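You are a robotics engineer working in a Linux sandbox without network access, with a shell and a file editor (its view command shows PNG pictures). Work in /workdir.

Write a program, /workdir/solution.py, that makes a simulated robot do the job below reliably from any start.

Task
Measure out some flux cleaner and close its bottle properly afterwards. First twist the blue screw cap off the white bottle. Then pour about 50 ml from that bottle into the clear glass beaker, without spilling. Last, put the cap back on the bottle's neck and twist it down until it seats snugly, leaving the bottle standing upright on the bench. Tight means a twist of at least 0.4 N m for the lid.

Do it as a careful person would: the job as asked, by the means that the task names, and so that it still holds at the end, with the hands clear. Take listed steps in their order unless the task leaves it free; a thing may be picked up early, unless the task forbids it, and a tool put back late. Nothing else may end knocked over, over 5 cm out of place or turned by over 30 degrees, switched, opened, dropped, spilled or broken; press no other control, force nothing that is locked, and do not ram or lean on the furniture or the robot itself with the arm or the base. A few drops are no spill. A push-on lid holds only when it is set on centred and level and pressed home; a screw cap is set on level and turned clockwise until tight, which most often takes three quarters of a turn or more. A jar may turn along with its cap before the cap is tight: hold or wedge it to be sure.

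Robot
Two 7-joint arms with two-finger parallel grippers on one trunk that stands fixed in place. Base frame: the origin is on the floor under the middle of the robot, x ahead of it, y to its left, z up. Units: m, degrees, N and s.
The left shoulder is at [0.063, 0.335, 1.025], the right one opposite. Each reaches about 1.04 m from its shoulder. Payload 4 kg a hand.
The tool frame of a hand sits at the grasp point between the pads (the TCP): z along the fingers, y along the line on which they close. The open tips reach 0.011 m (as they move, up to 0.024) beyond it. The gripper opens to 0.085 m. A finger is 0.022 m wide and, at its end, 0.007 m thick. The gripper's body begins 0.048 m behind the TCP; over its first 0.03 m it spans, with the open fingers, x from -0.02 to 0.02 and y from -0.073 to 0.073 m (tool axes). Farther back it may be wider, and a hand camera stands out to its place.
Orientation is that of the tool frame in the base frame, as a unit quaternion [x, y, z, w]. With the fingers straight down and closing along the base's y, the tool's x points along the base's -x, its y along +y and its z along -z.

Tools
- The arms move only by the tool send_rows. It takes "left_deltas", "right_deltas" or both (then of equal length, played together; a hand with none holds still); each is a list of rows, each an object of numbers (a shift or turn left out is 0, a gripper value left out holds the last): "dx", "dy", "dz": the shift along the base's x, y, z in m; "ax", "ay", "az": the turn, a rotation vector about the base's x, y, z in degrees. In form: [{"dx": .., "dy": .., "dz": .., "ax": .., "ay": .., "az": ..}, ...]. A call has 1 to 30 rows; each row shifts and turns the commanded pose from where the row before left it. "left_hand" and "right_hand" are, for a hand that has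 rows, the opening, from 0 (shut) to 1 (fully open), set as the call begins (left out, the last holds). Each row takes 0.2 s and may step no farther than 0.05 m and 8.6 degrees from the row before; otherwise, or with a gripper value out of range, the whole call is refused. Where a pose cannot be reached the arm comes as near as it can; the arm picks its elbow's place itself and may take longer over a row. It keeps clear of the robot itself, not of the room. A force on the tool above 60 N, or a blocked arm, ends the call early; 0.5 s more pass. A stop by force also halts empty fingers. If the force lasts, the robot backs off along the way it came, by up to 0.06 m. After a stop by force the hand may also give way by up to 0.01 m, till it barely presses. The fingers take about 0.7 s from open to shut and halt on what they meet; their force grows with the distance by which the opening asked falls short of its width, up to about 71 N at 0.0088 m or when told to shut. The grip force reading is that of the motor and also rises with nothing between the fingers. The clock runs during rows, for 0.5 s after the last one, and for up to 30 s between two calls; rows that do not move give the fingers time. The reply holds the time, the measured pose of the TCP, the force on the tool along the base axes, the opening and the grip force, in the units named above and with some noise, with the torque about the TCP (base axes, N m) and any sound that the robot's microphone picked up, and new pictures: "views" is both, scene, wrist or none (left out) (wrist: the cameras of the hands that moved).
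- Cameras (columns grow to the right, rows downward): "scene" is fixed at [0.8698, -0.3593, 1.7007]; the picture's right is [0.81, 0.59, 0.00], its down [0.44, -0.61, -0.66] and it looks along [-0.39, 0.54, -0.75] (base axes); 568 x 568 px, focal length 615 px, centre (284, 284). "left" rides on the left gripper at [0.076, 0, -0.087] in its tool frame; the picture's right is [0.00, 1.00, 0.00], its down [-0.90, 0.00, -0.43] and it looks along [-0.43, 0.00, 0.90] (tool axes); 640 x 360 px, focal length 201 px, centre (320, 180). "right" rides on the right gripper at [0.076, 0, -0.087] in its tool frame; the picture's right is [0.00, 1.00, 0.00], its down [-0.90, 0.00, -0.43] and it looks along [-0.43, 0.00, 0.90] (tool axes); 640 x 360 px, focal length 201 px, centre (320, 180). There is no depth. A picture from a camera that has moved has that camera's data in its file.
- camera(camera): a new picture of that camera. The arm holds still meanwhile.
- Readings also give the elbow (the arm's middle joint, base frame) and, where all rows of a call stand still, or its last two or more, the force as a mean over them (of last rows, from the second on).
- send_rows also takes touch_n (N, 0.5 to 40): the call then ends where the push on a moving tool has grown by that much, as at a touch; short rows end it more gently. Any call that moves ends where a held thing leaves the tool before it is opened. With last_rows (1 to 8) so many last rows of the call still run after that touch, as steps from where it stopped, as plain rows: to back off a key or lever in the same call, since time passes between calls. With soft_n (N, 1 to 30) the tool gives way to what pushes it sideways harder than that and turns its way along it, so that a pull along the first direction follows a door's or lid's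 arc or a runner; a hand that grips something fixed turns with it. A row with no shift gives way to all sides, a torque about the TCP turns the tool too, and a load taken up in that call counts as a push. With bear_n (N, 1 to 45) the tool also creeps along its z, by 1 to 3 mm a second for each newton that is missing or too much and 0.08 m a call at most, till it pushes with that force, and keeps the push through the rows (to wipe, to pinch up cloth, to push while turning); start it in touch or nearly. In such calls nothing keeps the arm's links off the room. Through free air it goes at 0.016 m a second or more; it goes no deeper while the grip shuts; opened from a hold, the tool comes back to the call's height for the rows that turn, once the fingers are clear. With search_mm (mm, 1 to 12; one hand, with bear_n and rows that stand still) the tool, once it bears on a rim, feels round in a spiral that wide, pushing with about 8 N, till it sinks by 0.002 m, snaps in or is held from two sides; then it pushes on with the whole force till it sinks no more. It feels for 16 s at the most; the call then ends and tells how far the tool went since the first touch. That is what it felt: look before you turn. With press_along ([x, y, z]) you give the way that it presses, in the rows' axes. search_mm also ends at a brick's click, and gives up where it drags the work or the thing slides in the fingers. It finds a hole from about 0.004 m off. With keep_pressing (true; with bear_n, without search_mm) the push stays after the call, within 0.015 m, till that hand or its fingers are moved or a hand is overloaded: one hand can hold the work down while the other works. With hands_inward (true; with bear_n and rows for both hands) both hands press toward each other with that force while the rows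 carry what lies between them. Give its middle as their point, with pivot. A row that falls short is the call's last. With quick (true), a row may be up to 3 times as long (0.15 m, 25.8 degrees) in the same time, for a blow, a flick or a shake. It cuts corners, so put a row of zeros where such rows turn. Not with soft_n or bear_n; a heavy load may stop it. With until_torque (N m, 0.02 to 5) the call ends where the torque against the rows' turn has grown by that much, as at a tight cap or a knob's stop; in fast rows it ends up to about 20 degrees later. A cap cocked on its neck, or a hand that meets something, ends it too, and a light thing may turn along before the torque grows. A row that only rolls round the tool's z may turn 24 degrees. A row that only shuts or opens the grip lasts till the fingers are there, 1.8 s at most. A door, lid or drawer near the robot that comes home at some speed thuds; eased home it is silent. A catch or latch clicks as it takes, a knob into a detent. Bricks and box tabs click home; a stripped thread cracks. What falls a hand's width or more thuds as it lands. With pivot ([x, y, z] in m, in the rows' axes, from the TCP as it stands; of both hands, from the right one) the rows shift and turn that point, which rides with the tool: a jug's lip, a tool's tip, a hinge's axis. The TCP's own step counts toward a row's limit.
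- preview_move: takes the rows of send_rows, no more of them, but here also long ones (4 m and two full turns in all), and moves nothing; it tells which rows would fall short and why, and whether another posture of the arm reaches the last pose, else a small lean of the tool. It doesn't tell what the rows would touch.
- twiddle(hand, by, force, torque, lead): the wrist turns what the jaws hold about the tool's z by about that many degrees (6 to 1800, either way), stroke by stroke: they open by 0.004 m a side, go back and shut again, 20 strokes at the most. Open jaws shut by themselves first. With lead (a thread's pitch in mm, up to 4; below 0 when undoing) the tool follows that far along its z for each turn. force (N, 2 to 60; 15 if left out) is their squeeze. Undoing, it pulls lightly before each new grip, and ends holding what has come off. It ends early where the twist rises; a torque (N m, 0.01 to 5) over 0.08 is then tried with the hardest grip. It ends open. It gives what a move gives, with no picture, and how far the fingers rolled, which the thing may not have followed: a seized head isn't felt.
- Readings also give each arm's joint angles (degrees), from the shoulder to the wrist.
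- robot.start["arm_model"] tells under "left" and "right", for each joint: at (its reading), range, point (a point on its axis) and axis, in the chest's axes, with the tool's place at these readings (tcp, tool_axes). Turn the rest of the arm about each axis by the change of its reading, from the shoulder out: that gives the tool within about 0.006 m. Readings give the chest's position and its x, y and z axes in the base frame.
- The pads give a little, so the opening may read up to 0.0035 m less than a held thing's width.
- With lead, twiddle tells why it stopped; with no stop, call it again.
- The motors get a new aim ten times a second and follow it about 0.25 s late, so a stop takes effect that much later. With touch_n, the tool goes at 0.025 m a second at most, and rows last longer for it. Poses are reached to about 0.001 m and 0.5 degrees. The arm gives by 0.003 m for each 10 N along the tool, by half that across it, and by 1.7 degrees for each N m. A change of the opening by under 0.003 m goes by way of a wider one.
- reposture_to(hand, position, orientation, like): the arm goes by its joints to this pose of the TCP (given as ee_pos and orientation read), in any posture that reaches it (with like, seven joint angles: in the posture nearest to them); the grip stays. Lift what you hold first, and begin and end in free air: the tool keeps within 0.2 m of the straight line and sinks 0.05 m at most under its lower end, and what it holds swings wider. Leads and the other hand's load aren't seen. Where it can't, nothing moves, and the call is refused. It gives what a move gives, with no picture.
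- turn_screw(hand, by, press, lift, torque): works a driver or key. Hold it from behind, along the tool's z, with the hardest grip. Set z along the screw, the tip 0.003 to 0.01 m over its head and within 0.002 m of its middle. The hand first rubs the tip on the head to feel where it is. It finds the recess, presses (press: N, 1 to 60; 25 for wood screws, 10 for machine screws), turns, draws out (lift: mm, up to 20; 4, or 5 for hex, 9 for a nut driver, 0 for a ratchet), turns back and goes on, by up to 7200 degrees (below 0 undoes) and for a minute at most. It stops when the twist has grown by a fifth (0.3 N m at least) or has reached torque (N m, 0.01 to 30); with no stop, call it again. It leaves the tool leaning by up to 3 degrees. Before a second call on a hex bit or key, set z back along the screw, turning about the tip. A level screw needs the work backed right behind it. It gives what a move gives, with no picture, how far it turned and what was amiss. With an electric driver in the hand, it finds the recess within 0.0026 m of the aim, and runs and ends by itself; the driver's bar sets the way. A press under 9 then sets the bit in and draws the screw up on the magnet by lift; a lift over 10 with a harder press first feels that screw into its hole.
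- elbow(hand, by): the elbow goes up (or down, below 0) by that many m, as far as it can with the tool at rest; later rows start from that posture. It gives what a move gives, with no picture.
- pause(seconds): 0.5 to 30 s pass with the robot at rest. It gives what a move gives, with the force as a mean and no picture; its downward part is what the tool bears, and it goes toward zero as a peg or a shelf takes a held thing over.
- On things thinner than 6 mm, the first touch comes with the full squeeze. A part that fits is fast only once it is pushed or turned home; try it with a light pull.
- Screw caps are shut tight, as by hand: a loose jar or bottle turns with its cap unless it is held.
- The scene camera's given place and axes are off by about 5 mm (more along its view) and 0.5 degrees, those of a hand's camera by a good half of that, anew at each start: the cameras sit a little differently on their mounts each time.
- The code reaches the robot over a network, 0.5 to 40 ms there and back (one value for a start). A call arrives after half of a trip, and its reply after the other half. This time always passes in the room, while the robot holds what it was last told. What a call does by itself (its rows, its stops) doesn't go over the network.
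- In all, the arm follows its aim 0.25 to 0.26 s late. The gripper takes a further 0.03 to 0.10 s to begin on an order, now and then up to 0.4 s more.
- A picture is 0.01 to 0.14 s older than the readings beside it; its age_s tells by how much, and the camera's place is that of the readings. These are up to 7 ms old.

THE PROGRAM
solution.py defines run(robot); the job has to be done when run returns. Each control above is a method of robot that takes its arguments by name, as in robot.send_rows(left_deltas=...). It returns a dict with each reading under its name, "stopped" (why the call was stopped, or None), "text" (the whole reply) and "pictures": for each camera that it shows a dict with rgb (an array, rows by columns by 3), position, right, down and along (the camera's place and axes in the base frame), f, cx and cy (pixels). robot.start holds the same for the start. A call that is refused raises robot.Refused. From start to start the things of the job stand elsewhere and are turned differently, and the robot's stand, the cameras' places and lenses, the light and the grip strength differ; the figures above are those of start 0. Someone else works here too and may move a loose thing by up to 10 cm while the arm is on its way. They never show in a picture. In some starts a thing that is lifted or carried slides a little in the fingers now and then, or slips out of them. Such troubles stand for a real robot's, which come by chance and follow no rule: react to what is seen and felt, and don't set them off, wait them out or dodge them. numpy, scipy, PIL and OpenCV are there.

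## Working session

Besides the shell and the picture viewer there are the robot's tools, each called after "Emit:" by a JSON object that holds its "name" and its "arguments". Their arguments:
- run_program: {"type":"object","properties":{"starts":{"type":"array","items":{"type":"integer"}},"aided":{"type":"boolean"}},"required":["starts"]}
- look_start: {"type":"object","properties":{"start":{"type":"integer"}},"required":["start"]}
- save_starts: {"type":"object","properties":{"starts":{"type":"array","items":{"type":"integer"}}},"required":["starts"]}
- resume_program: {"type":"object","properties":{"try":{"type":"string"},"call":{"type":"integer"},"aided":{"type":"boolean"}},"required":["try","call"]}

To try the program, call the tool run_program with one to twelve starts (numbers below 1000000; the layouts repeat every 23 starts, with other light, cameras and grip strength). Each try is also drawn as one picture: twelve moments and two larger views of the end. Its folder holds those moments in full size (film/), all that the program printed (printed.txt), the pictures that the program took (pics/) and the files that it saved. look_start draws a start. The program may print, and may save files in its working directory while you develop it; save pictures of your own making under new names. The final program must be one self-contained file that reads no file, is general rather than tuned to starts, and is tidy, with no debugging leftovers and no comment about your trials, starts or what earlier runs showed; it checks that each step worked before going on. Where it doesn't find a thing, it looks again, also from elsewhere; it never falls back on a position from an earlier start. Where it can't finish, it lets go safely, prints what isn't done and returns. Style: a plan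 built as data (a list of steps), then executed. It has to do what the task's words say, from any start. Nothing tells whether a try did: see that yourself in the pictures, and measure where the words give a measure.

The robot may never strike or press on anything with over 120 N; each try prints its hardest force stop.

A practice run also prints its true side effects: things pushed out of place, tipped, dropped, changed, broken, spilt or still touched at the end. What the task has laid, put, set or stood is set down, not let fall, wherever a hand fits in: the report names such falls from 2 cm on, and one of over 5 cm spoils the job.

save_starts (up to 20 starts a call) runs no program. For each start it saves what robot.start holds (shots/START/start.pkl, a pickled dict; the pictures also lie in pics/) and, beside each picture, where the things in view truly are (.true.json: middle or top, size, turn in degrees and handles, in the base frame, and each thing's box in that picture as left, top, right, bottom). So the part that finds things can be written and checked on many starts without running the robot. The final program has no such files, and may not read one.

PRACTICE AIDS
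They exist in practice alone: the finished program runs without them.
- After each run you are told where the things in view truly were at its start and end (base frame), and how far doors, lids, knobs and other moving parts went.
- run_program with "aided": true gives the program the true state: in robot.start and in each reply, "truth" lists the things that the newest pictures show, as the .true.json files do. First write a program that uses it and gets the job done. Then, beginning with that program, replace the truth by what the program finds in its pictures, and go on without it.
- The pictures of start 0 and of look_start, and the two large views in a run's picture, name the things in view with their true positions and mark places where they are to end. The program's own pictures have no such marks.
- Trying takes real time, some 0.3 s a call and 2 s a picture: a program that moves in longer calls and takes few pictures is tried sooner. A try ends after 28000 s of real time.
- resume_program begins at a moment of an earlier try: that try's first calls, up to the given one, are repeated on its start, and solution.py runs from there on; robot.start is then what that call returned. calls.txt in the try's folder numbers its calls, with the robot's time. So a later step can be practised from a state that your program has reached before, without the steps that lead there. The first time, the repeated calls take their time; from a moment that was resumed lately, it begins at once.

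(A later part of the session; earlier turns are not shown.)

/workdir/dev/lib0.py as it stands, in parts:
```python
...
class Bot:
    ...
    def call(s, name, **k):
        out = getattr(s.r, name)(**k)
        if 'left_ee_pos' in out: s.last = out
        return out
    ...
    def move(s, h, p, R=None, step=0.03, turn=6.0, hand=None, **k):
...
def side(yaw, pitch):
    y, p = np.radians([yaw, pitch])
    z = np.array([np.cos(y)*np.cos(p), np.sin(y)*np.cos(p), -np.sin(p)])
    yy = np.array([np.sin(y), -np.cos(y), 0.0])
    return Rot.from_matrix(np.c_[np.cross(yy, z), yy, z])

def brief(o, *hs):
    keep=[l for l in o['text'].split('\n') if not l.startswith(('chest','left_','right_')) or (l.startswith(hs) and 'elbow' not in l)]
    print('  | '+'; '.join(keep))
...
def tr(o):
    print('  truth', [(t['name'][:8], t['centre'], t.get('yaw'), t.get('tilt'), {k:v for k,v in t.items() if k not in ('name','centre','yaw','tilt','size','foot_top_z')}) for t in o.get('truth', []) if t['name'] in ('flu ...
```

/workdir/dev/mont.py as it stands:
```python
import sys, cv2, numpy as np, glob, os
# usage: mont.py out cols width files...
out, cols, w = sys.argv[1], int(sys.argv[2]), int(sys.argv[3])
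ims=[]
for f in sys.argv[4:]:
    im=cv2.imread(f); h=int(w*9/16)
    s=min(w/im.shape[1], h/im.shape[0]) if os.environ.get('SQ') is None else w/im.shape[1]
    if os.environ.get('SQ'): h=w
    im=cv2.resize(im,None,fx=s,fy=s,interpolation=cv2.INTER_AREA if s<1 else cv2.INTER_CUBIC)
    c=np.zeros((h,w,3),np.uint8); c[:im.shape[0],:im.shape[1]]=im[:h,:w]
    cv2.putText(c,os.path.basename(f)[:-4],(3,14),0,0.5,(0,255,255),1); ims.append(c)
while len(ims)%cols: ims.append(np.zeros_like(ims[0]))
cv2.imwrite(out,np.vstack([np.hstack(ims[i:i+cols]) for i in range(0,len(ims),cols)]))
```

View /workdir/dev/v.png

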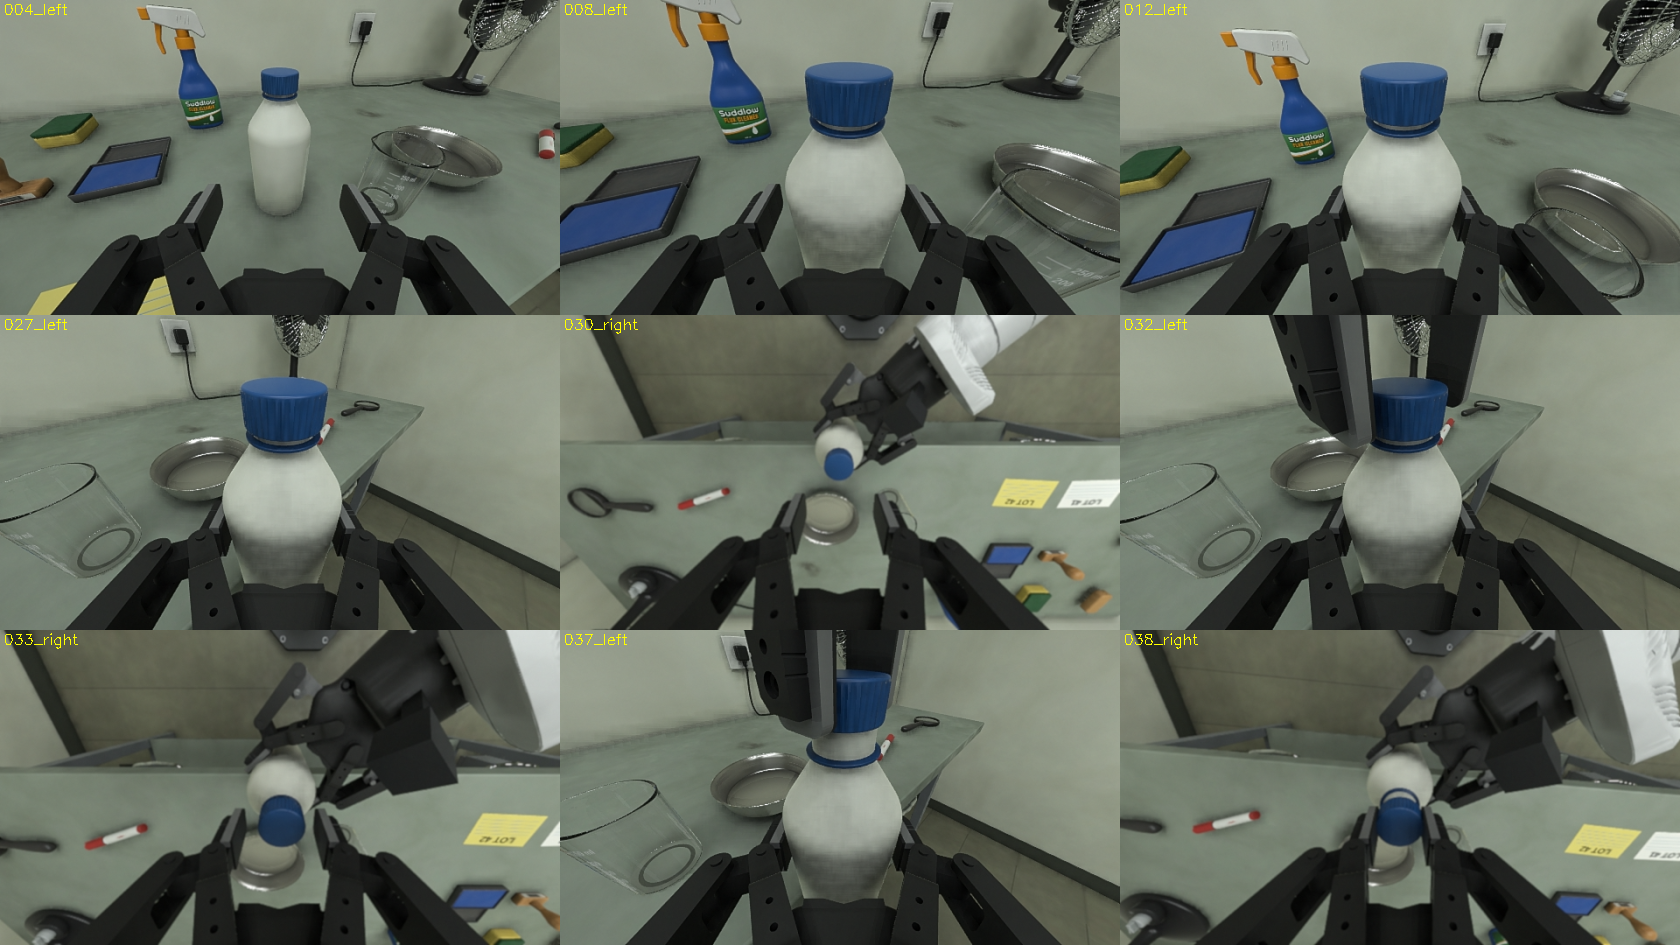

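```bash
cd /workdir; cat dev/lib0.py > solution.py; cat >> solution.py <<'EOF'
def run(robot):
    b = Bot(robot)
    b.call('pause', seconds=0.5)
    p,Rd = b.pose('right')
    b.move('right', p+[0,0,0.03], Rd, step=0.005)
    tr(b.call('camera', camera='left'))
    b.move('right', p+[0,0,0.08], Rd)
    b.move('right', [0.45,-0.3,1.2], Rd)
    K = np.array([0.729,-0.005,0.995])
    Rc = side(55, 25)
    b.call('reposture_to', hand='right', position=[0.55,-0.3,1.15], orientation=list(Rc.as_quat()))
    R0 = side(-25,12)
    u = np.array([np.sin(np.radians(-25)), -np.cos(np.radians(-25)), 0]); a = np.cross([0,0,1],u)
    lip0 = np.array([0,0,0.078])+0.014*u
    def pose(th, lip):
        Q = Rot.from_rotvec(a*np.radians(th))
        return lip - Q.apply(lip0), Q*R0
    p,R = b.pose('left')
    b.move('left', p+[0,0,0.1], R, step=0.015)
    b.move('left', *pose(0, K-0.06*u+[0,0,0.2]), step=0.015)
    b.move('right', K+[-0.055,-0.10,-0.015], Rc, step=0.02)
    for c in ('left','right','scene'): tr(b.call('camera', camera=c))
    b.move('left', *pose(30, K-0.03*u+[0,0,0.12]), step=0.01, turn=3)
    b.move('left', *pose(50, K-0.015*u+[0,0,0.07]), step=0.01, turn=2)
    for th in (60,65,70,73,76,79,82):
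        b.move('left', *pose(th, K-0.015*u+[0,0,0.05]), step=0.005, turn=1)
        o=b.call('pause', seconds=4); print(th, o['left_mean force'], [l for l in o['text'].split('\n') if not l.startswith(('left','right','chest'))])
        for c in ('left','right'): o=b.call('camera', camera=c)
        tr(o)
    b.move('left', *pose(50, K-0.015*u+[0,0,0.07]), step=0.01, turn=3)
    b.move('left', *pose(30, K-0.03*u+[0,0,0.12]), step=0.01, turn=3)
    for c in ('left','right','scene'): tr(b.call('camera', camera=c))
    o=b.call('pause', seconds=30); print(o['left_mean force'])
EOF
```

```text
(no output)
```

Emit:
{"name": "resume_program", "arguments": {"try": "runs/005_start0", "call": 29, "aided": true}}

```text
start 0: the program ran to its end; ended at 235 s after 48 calls; force stops 0; side effects: wash is still touched; wash/cap is still touched; picture: runs/006_start0/film.png
truly, at the start (base frame, m): flux cleaner bottle middle [0.782, 0.13, 0.984], turned 20.0 degrees; lab beaker middle [0.729, -0.005, 0.947], turned -136.0 degrees
truly, at the end (base frame, m): flux cleaner bottle middle [0.766, 0.07, 1.048], turned 15.0 degrees; lab beaker middle [0.729, -0.005, 0.947], turned -136.0 degrees; lid middle [0.682, -0.094, 0.973], turned -127.0 degrees; steel parts dish middle [0.76, -0.152, 0.921], turned -90.0 degrees; lot card middle [0.71, 0.32, 0.9], turned -93.0 degrees; flux cleaner spray bottle middle [1.06, 0.228, 1.012], turned -90.0 degrees; flux cleaner spray bottle trigger middle [1.06, 0.259, 1.08], turned to -0.0 degrees (shut 0.0, open 20.0); ink pad middle [0.94, 0.35, 0.908], turned -90.0 degrees; lot card middle [0.71, 0.48, 0.9], turned -88.0 degrees
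truly, parts that move: left side bench drawer slides from 0 (shut) to 415 (open) mm: 0 at the start, 0 to 0 on the way, 0 at the end; right side bench drawer slides from 0 (shut) to 415 (open) mm: 0 at the start, 0 to 0 on the way, 0 at the end; flux cleaner spray bottle trigger turns from 0 (shut) to 20 (open) degrees: -0 at the start, -0 to -0 on the way, -0 at the end
], -2.0, 65, {}), ('lab beak', [0.729, -0.005, 0.947], -136.0, 0, {}), ('lid', [0.682, -0.094, 0.973], -127.0, 64, {})]
move left [0.7683 0.0794 1.0315] err [ 0.2  1.4 -0.1] 0.34 [26.8, 43.9, 5.2, 107.1, -11.0, -56.8, 72.5] [-0.5, 0.3, -2.4]
70 [0.13, -0.09, -2.5] ['time_s: 176.1']
  truth [('flux cle', [0.773, 0.085, 1.029], -6.0, 70, {}), ('lab beak', [0.729, -0.005, 0.947], -136.0, 0, {}), ('lid', [0.682, -0.094, 0.973], -127.0, 64, {})]
move left [0.7686 0.0799 1.0356] err [-0.4 -0.2 -0.3] 0.18 [27.6, 43.7, 6.1, 107.1, -11.2, -56.7, 74.4] [0.5, 0.1, -2.7]
73 [0.03, 0.14, -2.53] ['time_s: 181.8']
  truth [('flux cle', [0.772, 0.085, 1.034], -8.0, 73, {}), ('lab beak', [0.729, -0.005, 0.947], -136.0, 0, {}), ('lid', [0.682, -0.094, 0.973], -127.0, 64, {})]
move left [0.7688 0.0803 1.0397] err [ 0.5 -0.1 -0.8] 0.5 [28.1, 43.8, 7.4, 107.0, -10.4, -57.4, 76.4] [0.6, -0.1, -2.4]
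76 [0.05, 0.02, -2.41] ['time_s: 187.7']
  truth [('flux cle', [0.774, 0.085, 1.037], -12.0, 76, {}), ('lab beak', [0.729, -0.005, 0.947], -136.0, 0, {}), ('lid', [0.682, -0.094, 0.973], -127.0, 64, {})]
move left [0.7688 0.0804 1.0439] err [ 0.3 -0.4  1.4] 0.42 [29.7, 43.6, 8.7, 106.9, -12.2, -57.4, 79.3] [-0.4, -0.6, -1.8]
79 [0.12, 0.02, -2.36] ['time_s: 193.4']
  truth [('flux cle', [0.773, 0.085, 1.044], -14.0, 79, {}), ('lab beak', [0.729, -0.005, 0.947], -136.0, 0, {}), ('lid', [0.682, -0.094, 0.973], -127.0, 64, {})]
move left [0.7688 0.0804 1.048 ] err [-0.4 -0.3  0.2] 0.14 [30.2, 43.5, 9.7, 107.2, -11.4, -57.9, 81.1] [0.2, -0.7, -2.9]
82 [0.03, -0.16, -2.23] ['time_s: 199.4']
  truth [('flux cle', [0.773, 0.086, 1.047], -17.0, 82, {}), ('lab beak', [0.729, -0.005, 0.947], -136.0, 0, {}), ('lid', [0.682, -0.094, 0.973], -127.0, 64, {})]
move left [0.7644 0.0709 1.0256] err [-0.1  0.5  0.7] 0.25 [21.1, 42.3, -3.1, 106.6, -10.3, -51.7, 58.3] [-0.3, -0.6, -3.1]
move left [0.7633 0.0685 1.0545] err [ 0.  -0.4  0.1] 0.17 [13.3, 38.2, -11.7, 105.0, -7.0, -43.0, 42.1] [-0.7, -0.8, -2.3]
  truth [('flux cle', [0.766, 0.07, 1.049], 15.0, 30, {}), ('lab beak', [0.729, -0.005, 0.947], -136.0, 0, {}), ('lid', [0.682, -0.094, 0.973], -127.0, 64, {})]
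  truth [('flux cle', [0.766, 0.07, 1.049], 15.0, 30, {}), ('lab beak', [0.729, -0.005, 0.947], -136.0, 0, {}), ('lid', [0.682, -0.094, 0.973], -127.0, 64, {})]
  truth [('flux cle', [0.766, 0.07, 1.049], 15.0, 30, {}), ('lab beak', [0.729, -0.005, 0.947], -136.0, 0, {}), ('lid', [0.682, -0.094, 0.973], -127.0, 64, {})]
[-0.01, -0.02, -2.3]
```

```bash
cd /workdir; grep -v truth runs/006_start0/printed.txt | head -18| cut -c1-200; ls runs/006_start0/pics | grep png | tr '\n' ' '; python3 dev/mont.py dev/v.png 4 440 $(ls runs/006_start0/pics/*_{left,right}.png | grep -v 000_ | sort | tail -19)
```

```text
move right [ 0.5627 -0.1228  1.1297] err [-0.2  0.5 -0.9] 0.0 [15.6, 35.6, -17.3, 42.7, 10.0, 103.1, 157.4] [-0.2, 0.0, 0.1]
move right [ 0.5627 -0.1228  1.1797] err [-0.9 -0.4  0. ] 0.11 [18.0, 39.0, -16.6, 26.3, 11.3, 115.8, 158.8] [0.0, 0.2, -0.8]
move right [ 0.45 -0.3   1.2 ] err [ 0.1 -1.2  0.4] 0.0 [-14.2, 13.7, -26.0, 63.8, 6.0, 104.2, 175.2] [0.4, 0.0, 0.3]
move left [ 0.56   -0.1218  1.1025] err [-0.1  2.1  0.8] 0.0 [12.9, 28.8, -35.9, 115.7, -5.6, -38.5, 20.4] [-0.1, -0.7, -1.3]
move left [0.7603 0.0621 1.117 ] err [-0.3 -0.4  0.1] 0.36 [-1.4, 33.7, -29.0, 100.2, -3.1, -28.4, 18.2] [0.2, 0.1, -1.7]
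move right [ 0.674 -0.105  0.98 ] err [ 1.3  0.9 -1.6] 0.15 [-30.2, 48.9, -48.1, 102.6, -87.8, 19.2, 142.7] [-0.3, -0.4, 0.4]
move left [0.7633 0.0685 1.0545] err [-1.3 -0.6 -1.8] 0.2 [13.8, 38.3, -11.3, 105.3, -7.3, -43.6, 42.2] [-0.1, -0.3, -2.5]
move left [0.7644 0.0709 1.0256] err [-0.7 -1.2  0.4] 0.29 [21.5, 42.5, -2.4, 106.7, -9.4, -52.3, 57.2] [-0.3, 0.5, -3.5]
move left [0.7668 0.0762 1.0181] err [ 0.7 -0.1  0.7] 0.44 [23.7, 44.3, 0.8, 106.8, -10.4, -55.6, 64.7] [0.2, -0.9, -2.4]
60 [0.0, 0.01, -2.32] ['time_s: 163.6']
move left [0.7677 0.078  1.0247] err [-0.5 -0.6  0.5] 0.42 [25.5, 43.8, 3.1, 107.0, -11.0, -55.4, 69.0] [-1.8, 0.2, -2.8]
65 [-0.02, 0.03, -2.35] ['time_s: 169.9']
move left [0.7683 0.0794 1.0315] err [ 0.2  1.4 -0.1] 0.34 [26.8, 43.9, 5.2, 107.1, -11.0, -56.8, 72.5] [-0.5, 0.3, -2.4]
70 [0.13, -0.09, -2.5] ['time_s: 176.1']
move left [0.7686 0.0799 1.0356] err [-0.4 -0.2 -0.3] 0.18 [27.6, 43.7, 6.1, 107.1, -11.2, -56.7, 74.4] [0.5, 0.1, -2.7]
73 [0.03, 0.14, -2.53] ['time_s: 181.8']
move left [0.7688 0.0803 1.0397] err [ 0.5 -0.1 -0.8] 0.5 [28.1, 43.8, 7.4, 107.0, -10.4, -57.4, 76.4] [0.6, -0.1, -2.4]
76 [0.05, 0.02, -2.41] ['time_s: 187.7']
040_scene.png 043_left.png 052_left.png 053_right.png 054_scene.png 060_left.png 061_right.png 064_left.png 065_right.png 069_left.png 070_right.png 073_left.png 074_right.png 078_left.png 079_right.png 082_left.png 083_right.png 087_left.png 088_right.png 091_left.png 092_right.png 093_scene.png 
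```

View /workdir/dev/v.png

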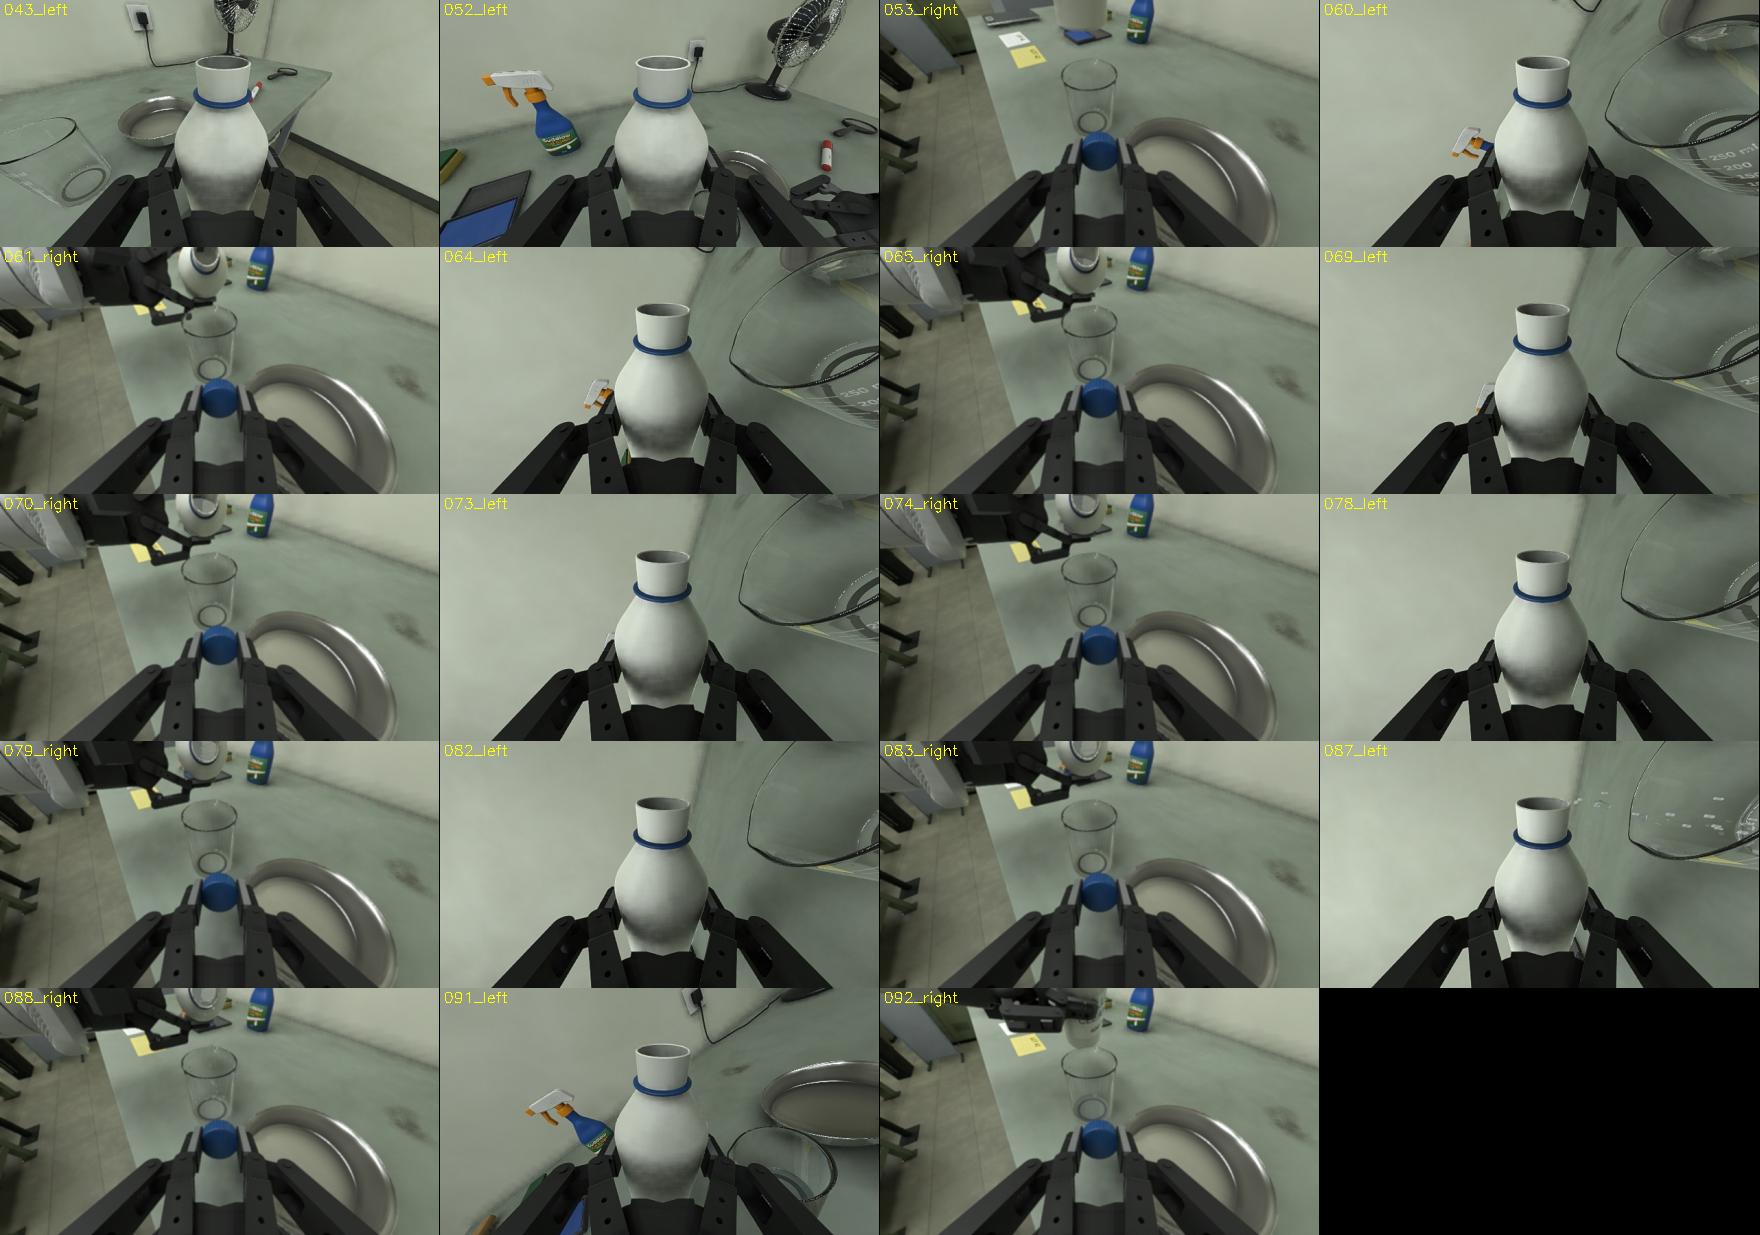

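```bash
cd /workdir; cat > dev/crop.py <<'EOF'
import sys, cv2, numpy as np, os
# crop.py out cols size file:x0,y0,x1,y1 ...
out, cols, S = sys.argv[1], int(sys.argv[2]), int(sys.argv[3]); ims=[]
for a in sys.argv[4:]:
    f,b=a.split(':'); x0,y0,x1,y1=map(int,b.split(','))
    im=cv2.imread(f)[y0:y1,x0:x1]; s=S/max(im.shape[:2])
    im=cv2.resize(im,None,fx=s,fy=s,interpolation=cv2.INTER_CUBIC)
    c=np.zeros((S,S,3),np.uint8); c[:min(S,im.shape[0]),:min(S,im.shape[1])]=im[:S,:S]
    cv2.putText(c,os.path.basename(f)[:-4],(3,14),0,0.5,(0,255,255),1); ims.append(c)
while len(ims)%cols: ims.append(np.zeros_like(ims[0]))
cv2.imwrite(out,np.vstack([np.hstack(ims[i:i+cols]) for i in range(0,len(ims),cols)]))
EOF
P=runs/006_start0/pics; python3 dev/crop.py dev/v.png 3 500 $P/087_left.png:340,0,640,300 $P/091_left.png:360,150,570,360 $P/092_right.png:240,80,370,210 $P/083_right.png:240,80,370,210 $P/088_right.png:240,80,370,210 $P/093_scene.png:300,390,420,510
```

```text
(no output)
```

View /workdir/dev/v.png

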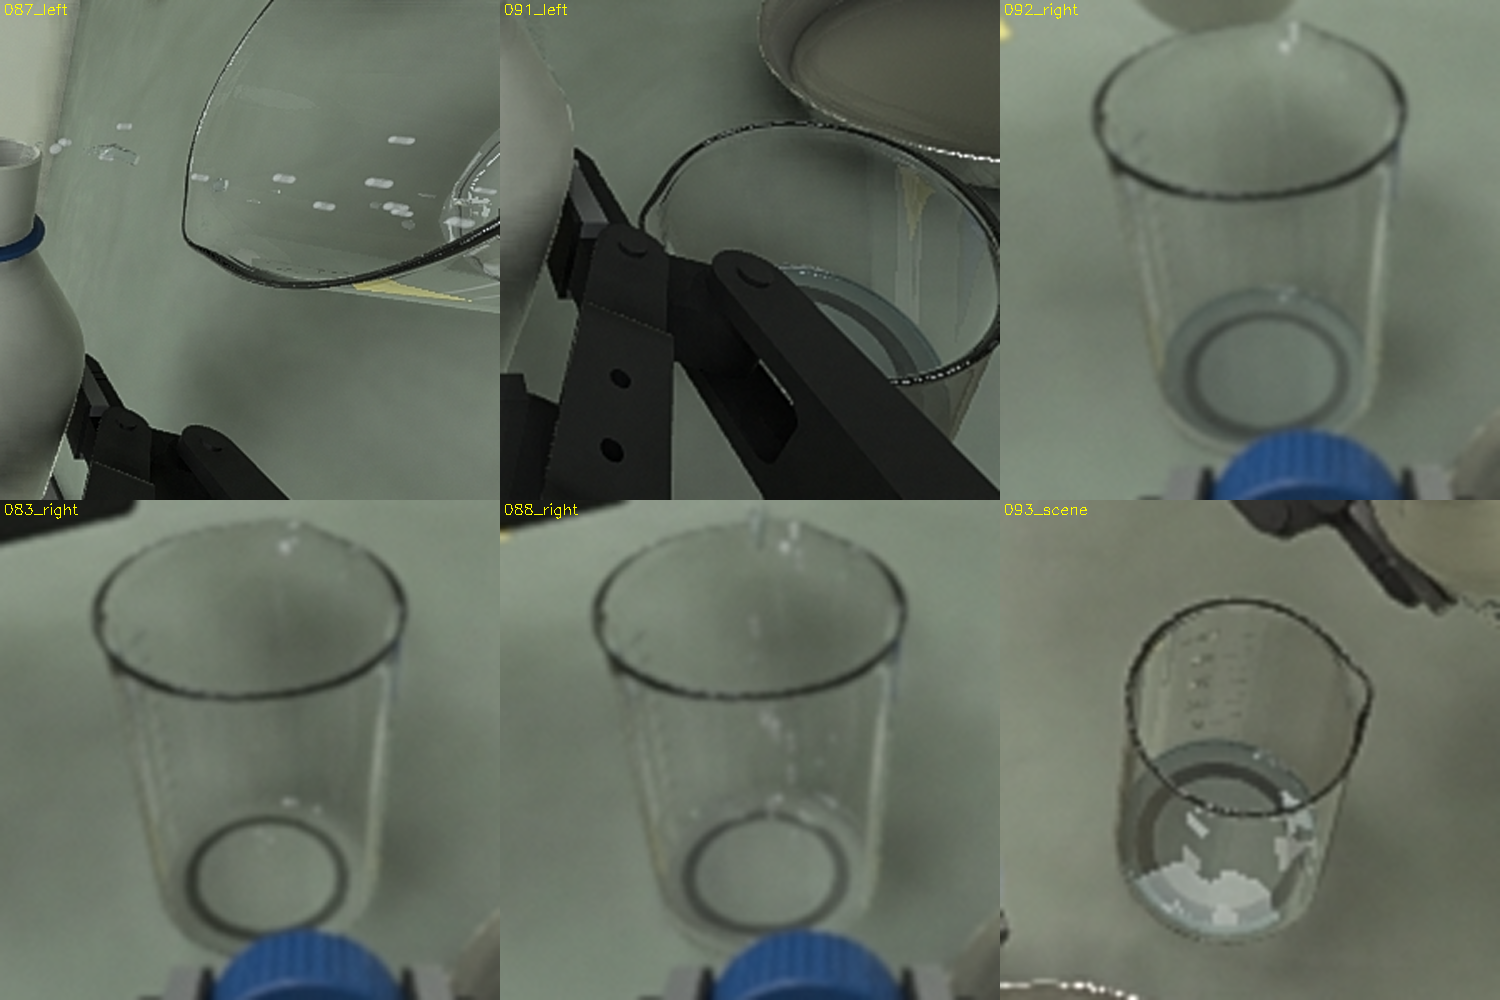

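```bash
cd /workdir; cat dev/lib0.py > solution.py; cat >> solution.py <<'EOF'
def run(robot):
    b = Bot(robot)
    b.call('pause', seconds=0.5)
    pC,Rd = b.pose('right'); pH,RH = b.pose('left')
    b.move('right', pC+[0,0,0.03], Rd, step=0.005)
    b.move('right', [0.5,-0.25,1.15], Rd)
    for i in range(6):
        o=b.call('send_rows', right_deltas=[dict(dx=0.01*(-1)**i, dy=0.01*(-1)**i)]*2); print(o['right_ee_pos'])
        o=b.call('pause', seconds=0.5); print('   ',o['right_ee_pos'])
    K = np.array([0.729,-0.005,0.995])
    Rc = side(60, 40)*Rot.from_rotvec([0,0,np.pi])
    b.move('right',[0.55,-0.25,1.10], Rc)
    R0 = side(-25,12)
    u = np.array([np.sin(np.radians(-25)), -np.cos(np.radians(-25)), 0]); a = np.cross([0,0,1],u)
    lip0 = np.array([0,0,0.078])+0.014*u
    def pose(th, lip):
        Q = Rot.from_rotvec(a*np.radians(th))
        return lip - Q.apply(lip0), Q*R0
    p,R = b.pose('left')
    b.move('left', p+[0,0,0.1], R, step=0.015)
    b.move('left', *pose(0, K-0.06*u+[0,0,0.2]), step=0.015)
    b.move('right', K+[-0.04,-0.07,-0.01], Rc, step=0.02)
    b.move('left', *pose(30, K-0.03*u+[0,0,0.12]), step=0.01, turn=3)
    b.move('left', *pose(50, K-0.015*u+[0,0,0.07]), step=0.01, turn=2)
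    b.move('left', *pose(72, K-0.012*u+[0,0,0.04]), step=0.005, turn=1.5)
    def weigh():
        o=b.call('pause', seconds=30); print('W', o['time_s'], o['left_mean force'], o['left_orientation'])
    weigh(); weigh()
    for c in ('left','right','scene'): o=b.call('camera', camera=c)
    for th in (80,81,82,83,84,86,88,90,93):
        b.move('left', *pose(th, K-0.012*u+[0,0,0.035]), step=0.005, turn=0.5)
        for t in (1.5, 4, 8):
            o=b.call('pause', seconds=t); print(th, o['time_s'], o['left_mean force'], o['left_orientation'])
            o=b.call('camera', camera='right')
        o=b.call('camera', camera='left'); tr(o)
    b.move('left', *pose(72, K-0.012*u+[0,0,0.04]), step=0.005, turn=1.5)
    weigh(); weigh()
    for c in ('left','right','scene'): o=b.call('camera', camera=c)
    b.move('left', *pose(50, K-0.015*u+[0,0,0.07]), step=0.01, turn=3)
    b.move('left', *pose(30, K-0.03*u+[0,0,0.12]), step=0.01, turn=3)
    b.move('left', *pose(0, K-0.06*u+[0,0,0.2]), step=0.015)
    b.move('right',[0.55,-0.25,1.10], Rc)
    b.move('right', [0.5,-0.25,1.15], Rd)
    b.move('left', pH+[0,0,0.1], RH, step=0.015)
    b.move('left', pH, RH, step=0.015); b.move('left', pH, RH)
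    b.move('right', pC+[0,0,0.04], Rd, step=0.02)
    b.move('right', pC+[0,0,0.01], Rd, step=0.005);b.move('right', pC+[0,0,0.01], Rd, step=0.005)
    for c in ('left','right'): o=b.call('camera', camera=c)
    tr(o)
    o=b.move('right', pC+[0,0,-0.015], Rd, step=0.002, touch_n=4); brief(o,'left','right')
    for c in ('left','right'): o=b.call('camera', camera=c)
    tr(o)
    o=b.call('twiddle', hand='right', by=720, force=30, lead=3, torque=0.7); brief(o,'left','right')
    for c in ('left','right'): o=b.call('camera', camera=c)
    tr(o)
EOF
```

```text
(no output)
```

Emit:
{"name": "resume_program", "arguments": {"try": "runs/005_start0", "call": 29, "aided": true}}

```text
start 0: the program ran to its end; ended at 516 s after 124 calls; force stops 0; side effects: wash is still touched; picture: runs/007_start0/film.png
truly, at the start (base frame, m): flux cleaner bottle middle [0.782, 0.13, 0.984], turned 20.0 degrees; lab beaker middle [0.729, -0.005, 0.947], turned -136.0 degrees
truly, at the end (base frame, m): flux cleaner bottle middle [0.56, -0.122, 0.991], turned 0.0 degrees; lab beaker middle [0.729, -0.005, 0.947], turned -136.0 degrees; lid middle [0.56, -0.121, 1.071], turned 143.0 degrees; steel parts dish middle [0.76, -0.152, 0.921], turned -90.0 degrees; marker pen middle [0.72, -0.45, 0.909], turned -70.0 degrees; right side bench drawer middle [0.787, -0.404, 0.778], slid to 0.0 (shut 0.0, open 0.415)
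truly, parts that move: right side bench drawer slides from 0 (shut) to 415 (open) mm: 0 at the start, 0 to 0 on the way, 0 at the end; left side bench drawer slides from 0 (shut) to 415 (open) mm: 0 at the start, 0 to 0 on the way, 0 at the end
-76.2, 46.8, 49.5, 109.2, 137.7] [-0.7, -0.1, -1.8]
move right [ 0.5627 -0.1228  1.1097] err [ 0.5  0.1 -0.2] 0.2 [-0.7, 48.1, -76.1, 46.4, 49.5, 109.4, 137.7] [-0.1, 0.3, -1.4]
  truth [('flux cle', [0.561, -0.122, 0.993], 0.0, 1, {}), ('lab beak', [0.729, -0.005, 0.947], -136.0, 0, {}), ('lid', [0.563, -0.123, 1.103], 5.0, 0, {})]
STOPPED stopped in row 13 (right hand): the force on the tool changed by as much as was asked; the commanded pose now lies on the row's line, as far along as the tool got
move right [ 0.5627 -0.1228  1.0847] err [-0.6  1.4  4.7] 0.2 [-2.4, 48.7, -76.0, 50.9, 48.8, 106.1, 135.9] [-0.7, -0.1, 1.5]
  | time_s: 468.8; left_ee_pos: [0.5602, -0.1219, 0.9996]; left_orientation: [0.716, -0.298, 0.582, 0.244]; left_ft_force: [-0.2, 0.3, -2.9]; left_ft_torque: [0.02, 0.0, 0.01]; left_finger_gap: 0.0653; left_gripper_force: 62.2; left_joint angles: [16.2, 43.6, -32.9, 120.1, -1.0, -56.4, 22.7]; right_ee_pos: [0.5621, -0.1214, 1.0894]; right_orientation: [-0.045, 0.999, 0.002, -0.004]; right_ft_force: [-0.7, -0.1, 1.5]; right_ft_torque: [0.02, 0.0, -0.01]; right_finger_gap: 0.0332; right_gripper_force: 70.1; right_joint angles: [-2.4, 48.7, -76.0, 50.9, 48.8, 106.1, 135.9]; right joints allow a turn about the tool's z of: [340.0, -40.0]; stopped in row 13 (right hand): the force on the tool changed by as much as was asked; the commanded pose now lies on the row's line, as far along as the tool got
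  truth [('flux cle', [0.561, -0.122, 0.991], 0.0, 1, {}), ('lab beak', [0.729, -0.005, 0.947], -136.0, 0, {}), ('lid', [0.561, -0.121, 1.083], 5.0, 0, {})]
  | time_s: 515.9; left_ee_pos: [0.56, -0.1217, 0.9995]; left_orientation: [0.717, -0.298, 0.581, 0.244]; left_ft_force: [0.2, -0.6, -1.7]; left_mean force: [0.01, 0.07, -1.36]; left_ft_torque: [0.0, 0.03, -0.01]; left_finger_gap: 0.0653; left_gripper_force: 62.8; left_joint angles: [16.2, 43.6, -32.9, 120.1, -0.9, -56.3, 22.6]; right_ee_pos: [0.5596, -0.1214, 1.0864]; right_orientation: [0.982, 0.191, -0.002, -0.002]; right_ft_force: [0.2, 0.5, -1.1]; right_mean force: [-0.1, -0.21, -0.2]; right_ft_torque: [-0.03, 0.01, -0.02]; right_finger_gap: 0.0481; right_gripper_force: 0.1; right_joint angles: [12.9, 34.5, -21.0, 53.2, 11.5, 94.2, -7.6]; fingers rolled: 555.0; strokes: 5; stopped: the twist at the wrist rose to the torque asked for
  truth [('flux cle', [0.56, -0.122, 0.991], 0.0, 1, {}), ('lab beak', [0.729, -0.005, 0.947], -136.0, 0, {}), ('lid', [0.56, -0.121, 1.071], 143.0, 1, {})]
```

```bash
cd /workdir; grep -v truth runs/007_start0/printed.txt | grep -v '^  |' | cut -c1-150 | head -80; ls runs/007_start0/pics | grep png | tr '\n' ' '
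```

```text
move right [ 0.5627 -0.1228  1.1297] err [-0.5  0.2 -0.3] 0.0 [15.5, 35.5, -17.3, 42.7, 10.0, 103.1, 157.4] [-0.4, -1.4, 1.2]
move right [ 0.5  -0.25  1.15] err [-0.7 -0.9 -0.2] 0.0 [-1.5, 19.9, -18.5, 64.1, 6.1, 97.1, 169.8] [0.1, -0.8, 1.2]
[0.5194, -0.2299, 1.15]
    [0.5193, -0.2304, 1.1501]
[0.4994, -0.2501, 1.1509]
    [0.4997, -0.2498, 1.1507]
[0.5203, -0.2303, 1.1503]
    [0.5201, -0.2307, 1.1504]
[0.5005, -0.2511, 1.1495]
    [0.5007, -0.2508, 1.1493]
[0.5206, -0.2303, 1.1491]
    [0.5204, -0.2306, 1.1493]
[0.5004, -0.2509, 1.1494]
    [0.5008, -0.2508, 1.1496]
move right [ 0.55 -0.25  1.1 ] err [-0.3  0.7  0.5] 0.28 [-40.6, 88.7, -146.9, 99.5, 80.0, 95.6, 175.2] [-0.4, 0.8, 1.3]
move left [ 0.5599 -0.1219  1.1027] err [-0.9  0.1  0. ] 0.0 [13.4, 28.9, -35.7, 115.6, -6.0, -38.6, 20.7] [0.3, 0.0, -3.6]
move left [0.7603 0.0621 1.117 ] err [0.8 0.1 0.5] 0.33 [-1.3, 33.7, -28.7, 100.0, -3.1, -28.2, 18.0] [-0.1, -0.1, -2.2]
move right [ 0.689 -0.075  0.985] err [ -93.5 -117.7   77.3] 0.17 [-30.2, 94.3, -146.2, 98.2, 91.8, 96.5, 175.4] [0.3, 0.0, 0.0]
move left [0.7633 0.0685 1.0545] err [-0.2  0.7 -0.7] 0.17 [13.2, 38.2, -11.5, 105.1, -6.4, -43.2, 41.6] [0.9, -0.2, -2.3]
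move left [0.7644 0.0709 1.0256] err [0.4 0.8 0. ] 0.18 [20.5, 42.6, -3.7, 106.6, -9.7, -52.3, 58.1] [0.7, 0.4, -2.2]
move left [0.7673 0.077  1.0242] err [-0.1  0.2 -0.5] 0.39 [27.4, 45.2, 5.3, 107.2, -11.7, -58.5, 73.9] [0.6, -1.0, -2.2]
W 196.2 [0.06, 0.04, -2.46] [0.535, -0.494, 0.597, -0.336]
W 226.7 [-0.07, -0.01, -2.42] [0.535, -0.494, 0.597, -0.336]
move left [0.7676 0.0777 1.0302] err [ 0.3 -0.1  0.6] 0.34 [29.8, 45.3, 8.6, 107.2, -12.2, -59.3, 79.9] [-0.5, 0.2, -2.5]
80 232.7 [-0.29, -0.14, -2.26] [0.496, -0.524, 0.577, -0.384]
80 237.3 [-0.09, -0.02, -2.45] [0.496, -0.524, 0.577, -0.384]
80 245.9 [-0.04, 0.01, -2.44] [0.496, -0.524, 0.577, -0.384]
move left [0.7676 0.0777 1.0316] err [-0.9  0.  -0.9] 0.33 [29.9, 45.7, 9.0, 107.5, -11.5, -60.5, 80.3] [0.1, -0.6, -2.6]
81 249.1 [-0.05, -0.07, -2.41] [0.486, -0.528, 0.577, -0.39]
81 253.7 [0.02, -0.03, -2.36] [0.486, -0.528, 0.577, -0.39]
81 262.2 [0.02, 0.05, -2.34] [0.486, -0.528, 0.577, -0.39]
move left [0.7675 0.0776 1.033 ] err [-0.2 -0.   0.1] 0.37 [30.1, 45.3, 9.2, 107.4, -11.5, -59.9, 80.8] [0.3, -0.4, -2.4]
82 265.2 [-0.09, -0.02, -2.23] [0.483, -0.531, 0.575, -0.392]
82 269.8 [-0.08, 0.04, -2.24] [0.483, -0.531, 0.575, -0.392]
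82 278.4 [-0.06, -0.01, -2.3] [0.483, -0.531, 0.575, -0.392]
move left [0.7675 0.0776 1.0344] err [ 0.9  0.9 -0.1] 0.41 [30.7, 45.4, 9.9, 107.2, -12.2, -59.7, 82.2] [0.0, 0.5, -2.4]
83 281.6 [-0.12, -0.02, -2.49] [0.478, -0.534, 0.569, -0.403]
83 286.1 [0.01, -0.03, -2.11] [0.478, -0.534, 0.569, -0.403]
83 294.7 [-0.01, 0.1, -2.09] [0.478, -0.534, 0.569, -0.403]
move left [0.7675 0.0775 1.0358] err [-0.9 -0.5 -0.3] 0.4 [31.1, 45.5, 10.1, 107.4, -12.6, -60.6, 82.6] [-0.4, -1.0, -2.9]
84 297.7 [0.08, 0.15, -2.28] [0.474, -0.533, 0.57, -0.407]
84 302.3 [0.02, 0.05, -1.94] [0.474, -0.533, 0.57, -0.407]
84 310.8 [0.03, 0.01, -2.1] [0.474, -0.533, 0.57, -0.407]
move left [0.7674 0.0773 1.0385] err [ 0.5 -1.   0.6] 0.43 [31.4, 45.2, 11.0, 107.1, -11.8, -59.8, 84.1] [-0.6, -1.0, -2.0]
86 314.4 [0.03, -0.21, -2.27] [0.461, -0.545, 0.563, -0.416]
86 319.0 [0.04, 0.05, -1.9] [0.461, -0.545, 0.563, -0.416]
86 327.6 [0.03, 0.0, -1.84] [0.461, -0.545, 0.563, -0.416]
move left [0.7672 0.077  1.0413] err [0.8 0.1 0.7] 0.36 [31.9, 45.5, 11.7, 107.3, -11.8, -61.0, 85.3] [0.7, 0.2, -1.7]
88 331.0 [-0.03, 0.03, -1.63] [0.45, -0.548, 0.561, -0.429]
88 335.6 [-0.07, -0.14, -1.66] [0.45, -0.548, 0.561, -0.429]
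88 344.1 [-0.04, -0.09, -1.63] [0.45, -0.548, 0.561, -0.429]
move left [0.767  0.0766 1.044 ] err [-0.4 -0.4 -0.7] 0.4 [32.9, 45.4, 12.6, 107.4, -12.8, -60.8, 87.3] [-0.3, 0.3, -1.3]
90 347.8 [0.11, 0.02, -1.46] [-0.442, 0.553, -0.551, 0.442]
90 352.3 [0.01, -0.02, -1.49] [-0.442, 0.553, -0.551, 0.442]
90 360.9 [-0.01, 0.05, -1.45] [-0.442, 0.553, -0.551, 0.442]
move left [0.7667 0.0758 1.0481] err [-0.9  0.2 -0.6] 0.53 [33.3, 45.6, 13.5, 107.6, -11.9, -62.0, 88.6] [0.4, 0.5, -1.4]
93 364.7 [0.03, 0.0, -1.39] [-0.423, 0.56, -0.549, 0.455]
93 369.2 [-0.1, 0.14, -1.1] [-0.423, 0.56, -0.549, 0.455]
93 377.8 [-0.01, 0.05, -1.18] [-0.423, 0.56, -0.549, 0.455]
move left [0.7673 0.077  1.0242] err [-0.1  0.3 -1. ] 0.46 [27.1, 45.1, 5.2, 107.2, -11.2, -58.2, 74.3] [0.1, 1.2, -1.1]
W 411.9 [-0.04, 0.0, -1.19] [0.532, -0.5, 0.594, -0.337]
W 442.4 [-0.01, -0.03, -1.11] [0.532, -0.5, 0.594, -0.337]
move left [0.7644 0.0709 1.0256] err [ 0.1 -0.4  0.3] 0.33 [21.1, 42.2, -3.1, 106.5, -10.2, -51.3, 58.1] [0.5, -0.2, -1.3]
move left [0.7633 0.0685 1.0545] err [-0.2 -0.7  0.9] 0.22 [13.5, 38.1, -11.6, 104.9, -7.4, -42.9, 42.2] [-0.1, -1.6, -1.0]
move left [0.7603 0.0621 1.117 ] err [-0.2  1.9 -1.3] 0.39 [-0.3, 33.4, -27.4, 100.5, -3.2, -28.9, 17.6] [-0.2, 0.2, -1.0]
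move right [ 0.55 -0.25  1.1 ] err [-0.5  0.4  2.3] 0.15 [-39.4, 89.2, -148.6, 99.4, 81.0, 97.5, 174.8] [0.2, -0.6, 0.6]
move right [ 0.5  -0.25  1.15] err [ 1.2  0.4 -1.3] 0.34 [-26.5, 41.2, -90.0, 62.8, 44.0, 110.2, 139.8] [0.6, -0.2, -0.3]
move left [ 0.56   -0.1218  1.1025] err [-0.2 -1.4 -0.4] 0.22 [13.8, 29.1, -35.1, 115.4, -5.4, -38.7, 19.9] [0.4, -0.3, -1.2]
move left [ 0.56   -0.1218  1.0025] err [0.2 0.3 2.6] 0.22 [16.0, 42.8, -33.2, 120.0, -1.2, -55.5, 22.6] [-0.3, 0.6, -0.7]
move left [ 0.56   -0.1218  1.0025] err [ 1.1 -0.6 -0.8] 0.26 [16.1, 43.3, -33.0, 119.9, -1.1, -55.8, 22.6] [-0.2, 0.1, -1.0]
move right [ 0.5627 -0.1228  1.1397] err [-1.1  0.5 -0.3] 0.28 [2.8, 46.7, -73.8, 39.3, 49.6, 113.9, 140.3] [-0.7, -0.5, 0.4]
move right [ 0.5627 -0.1228  1.1097] err [ 1.  -2.5 -0.8] 0.16 [-1.2, 48.1, -76.2, 46.8, 49.5, 109.2, 137.7] [-0.7, -0.1, -1.8]
move right [ 0.5627 -0.1228  1.1097] err [ 0.5  0.1 -0.2] 0.2 [-0.7, 48.1, -76.1, 46.4, 49.5, 109.4, 137.7] [-0.1, 0.3, -1.4]
STOPPED stopped in row 13 (right hand): the force on the tool changed by as much as was asked; the commanded pose now lies on the row's line, as far a
move right [ 0.5627 -0.1228  1.0847] err [-0.6  1.4  4.7] 0.2 [-2.4, 48.7, -76.0, 50.9, 48.8, 106.1, 135.9] [-0.7, -0.1, 1.5]
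041_scene.png 072_left.png 073_right.png 074_scene.png 077_right.png 079_right.png 082_right.png 083_left.png 086_right.png 088_right.png 091_right.png 092_left.png 095_right.png 097_right.png 100_right.png 101_left.png 104_right.png 106_right.png 109_right.png 110_left.png 113_right.png 115_right.png 118_right.png 119_left.png 122_right.png 124_right.png 127_right.png 128_left.png 131_right.png 133_right.png 135_right.png 136_left.png 140_right.png 142_right.png 144_right.png 145_left.png 149_right.png 151_right.png 153_right.png 154_left.png 160_left.png 161_right.png 162_scene.png 174_left.png 175_right.png 178_left.png 179_right.png 182_left.png 183_right.png 
```

```bash
cd /workdir; P=runs/007_start0/pics; python3 dev/mont.py dev/v.png 3 560 $P/{073_right,118_right,161_right,101_left,119_left,154_left,174_left,178_left,182_left}.png
```

```text
(no output)
```

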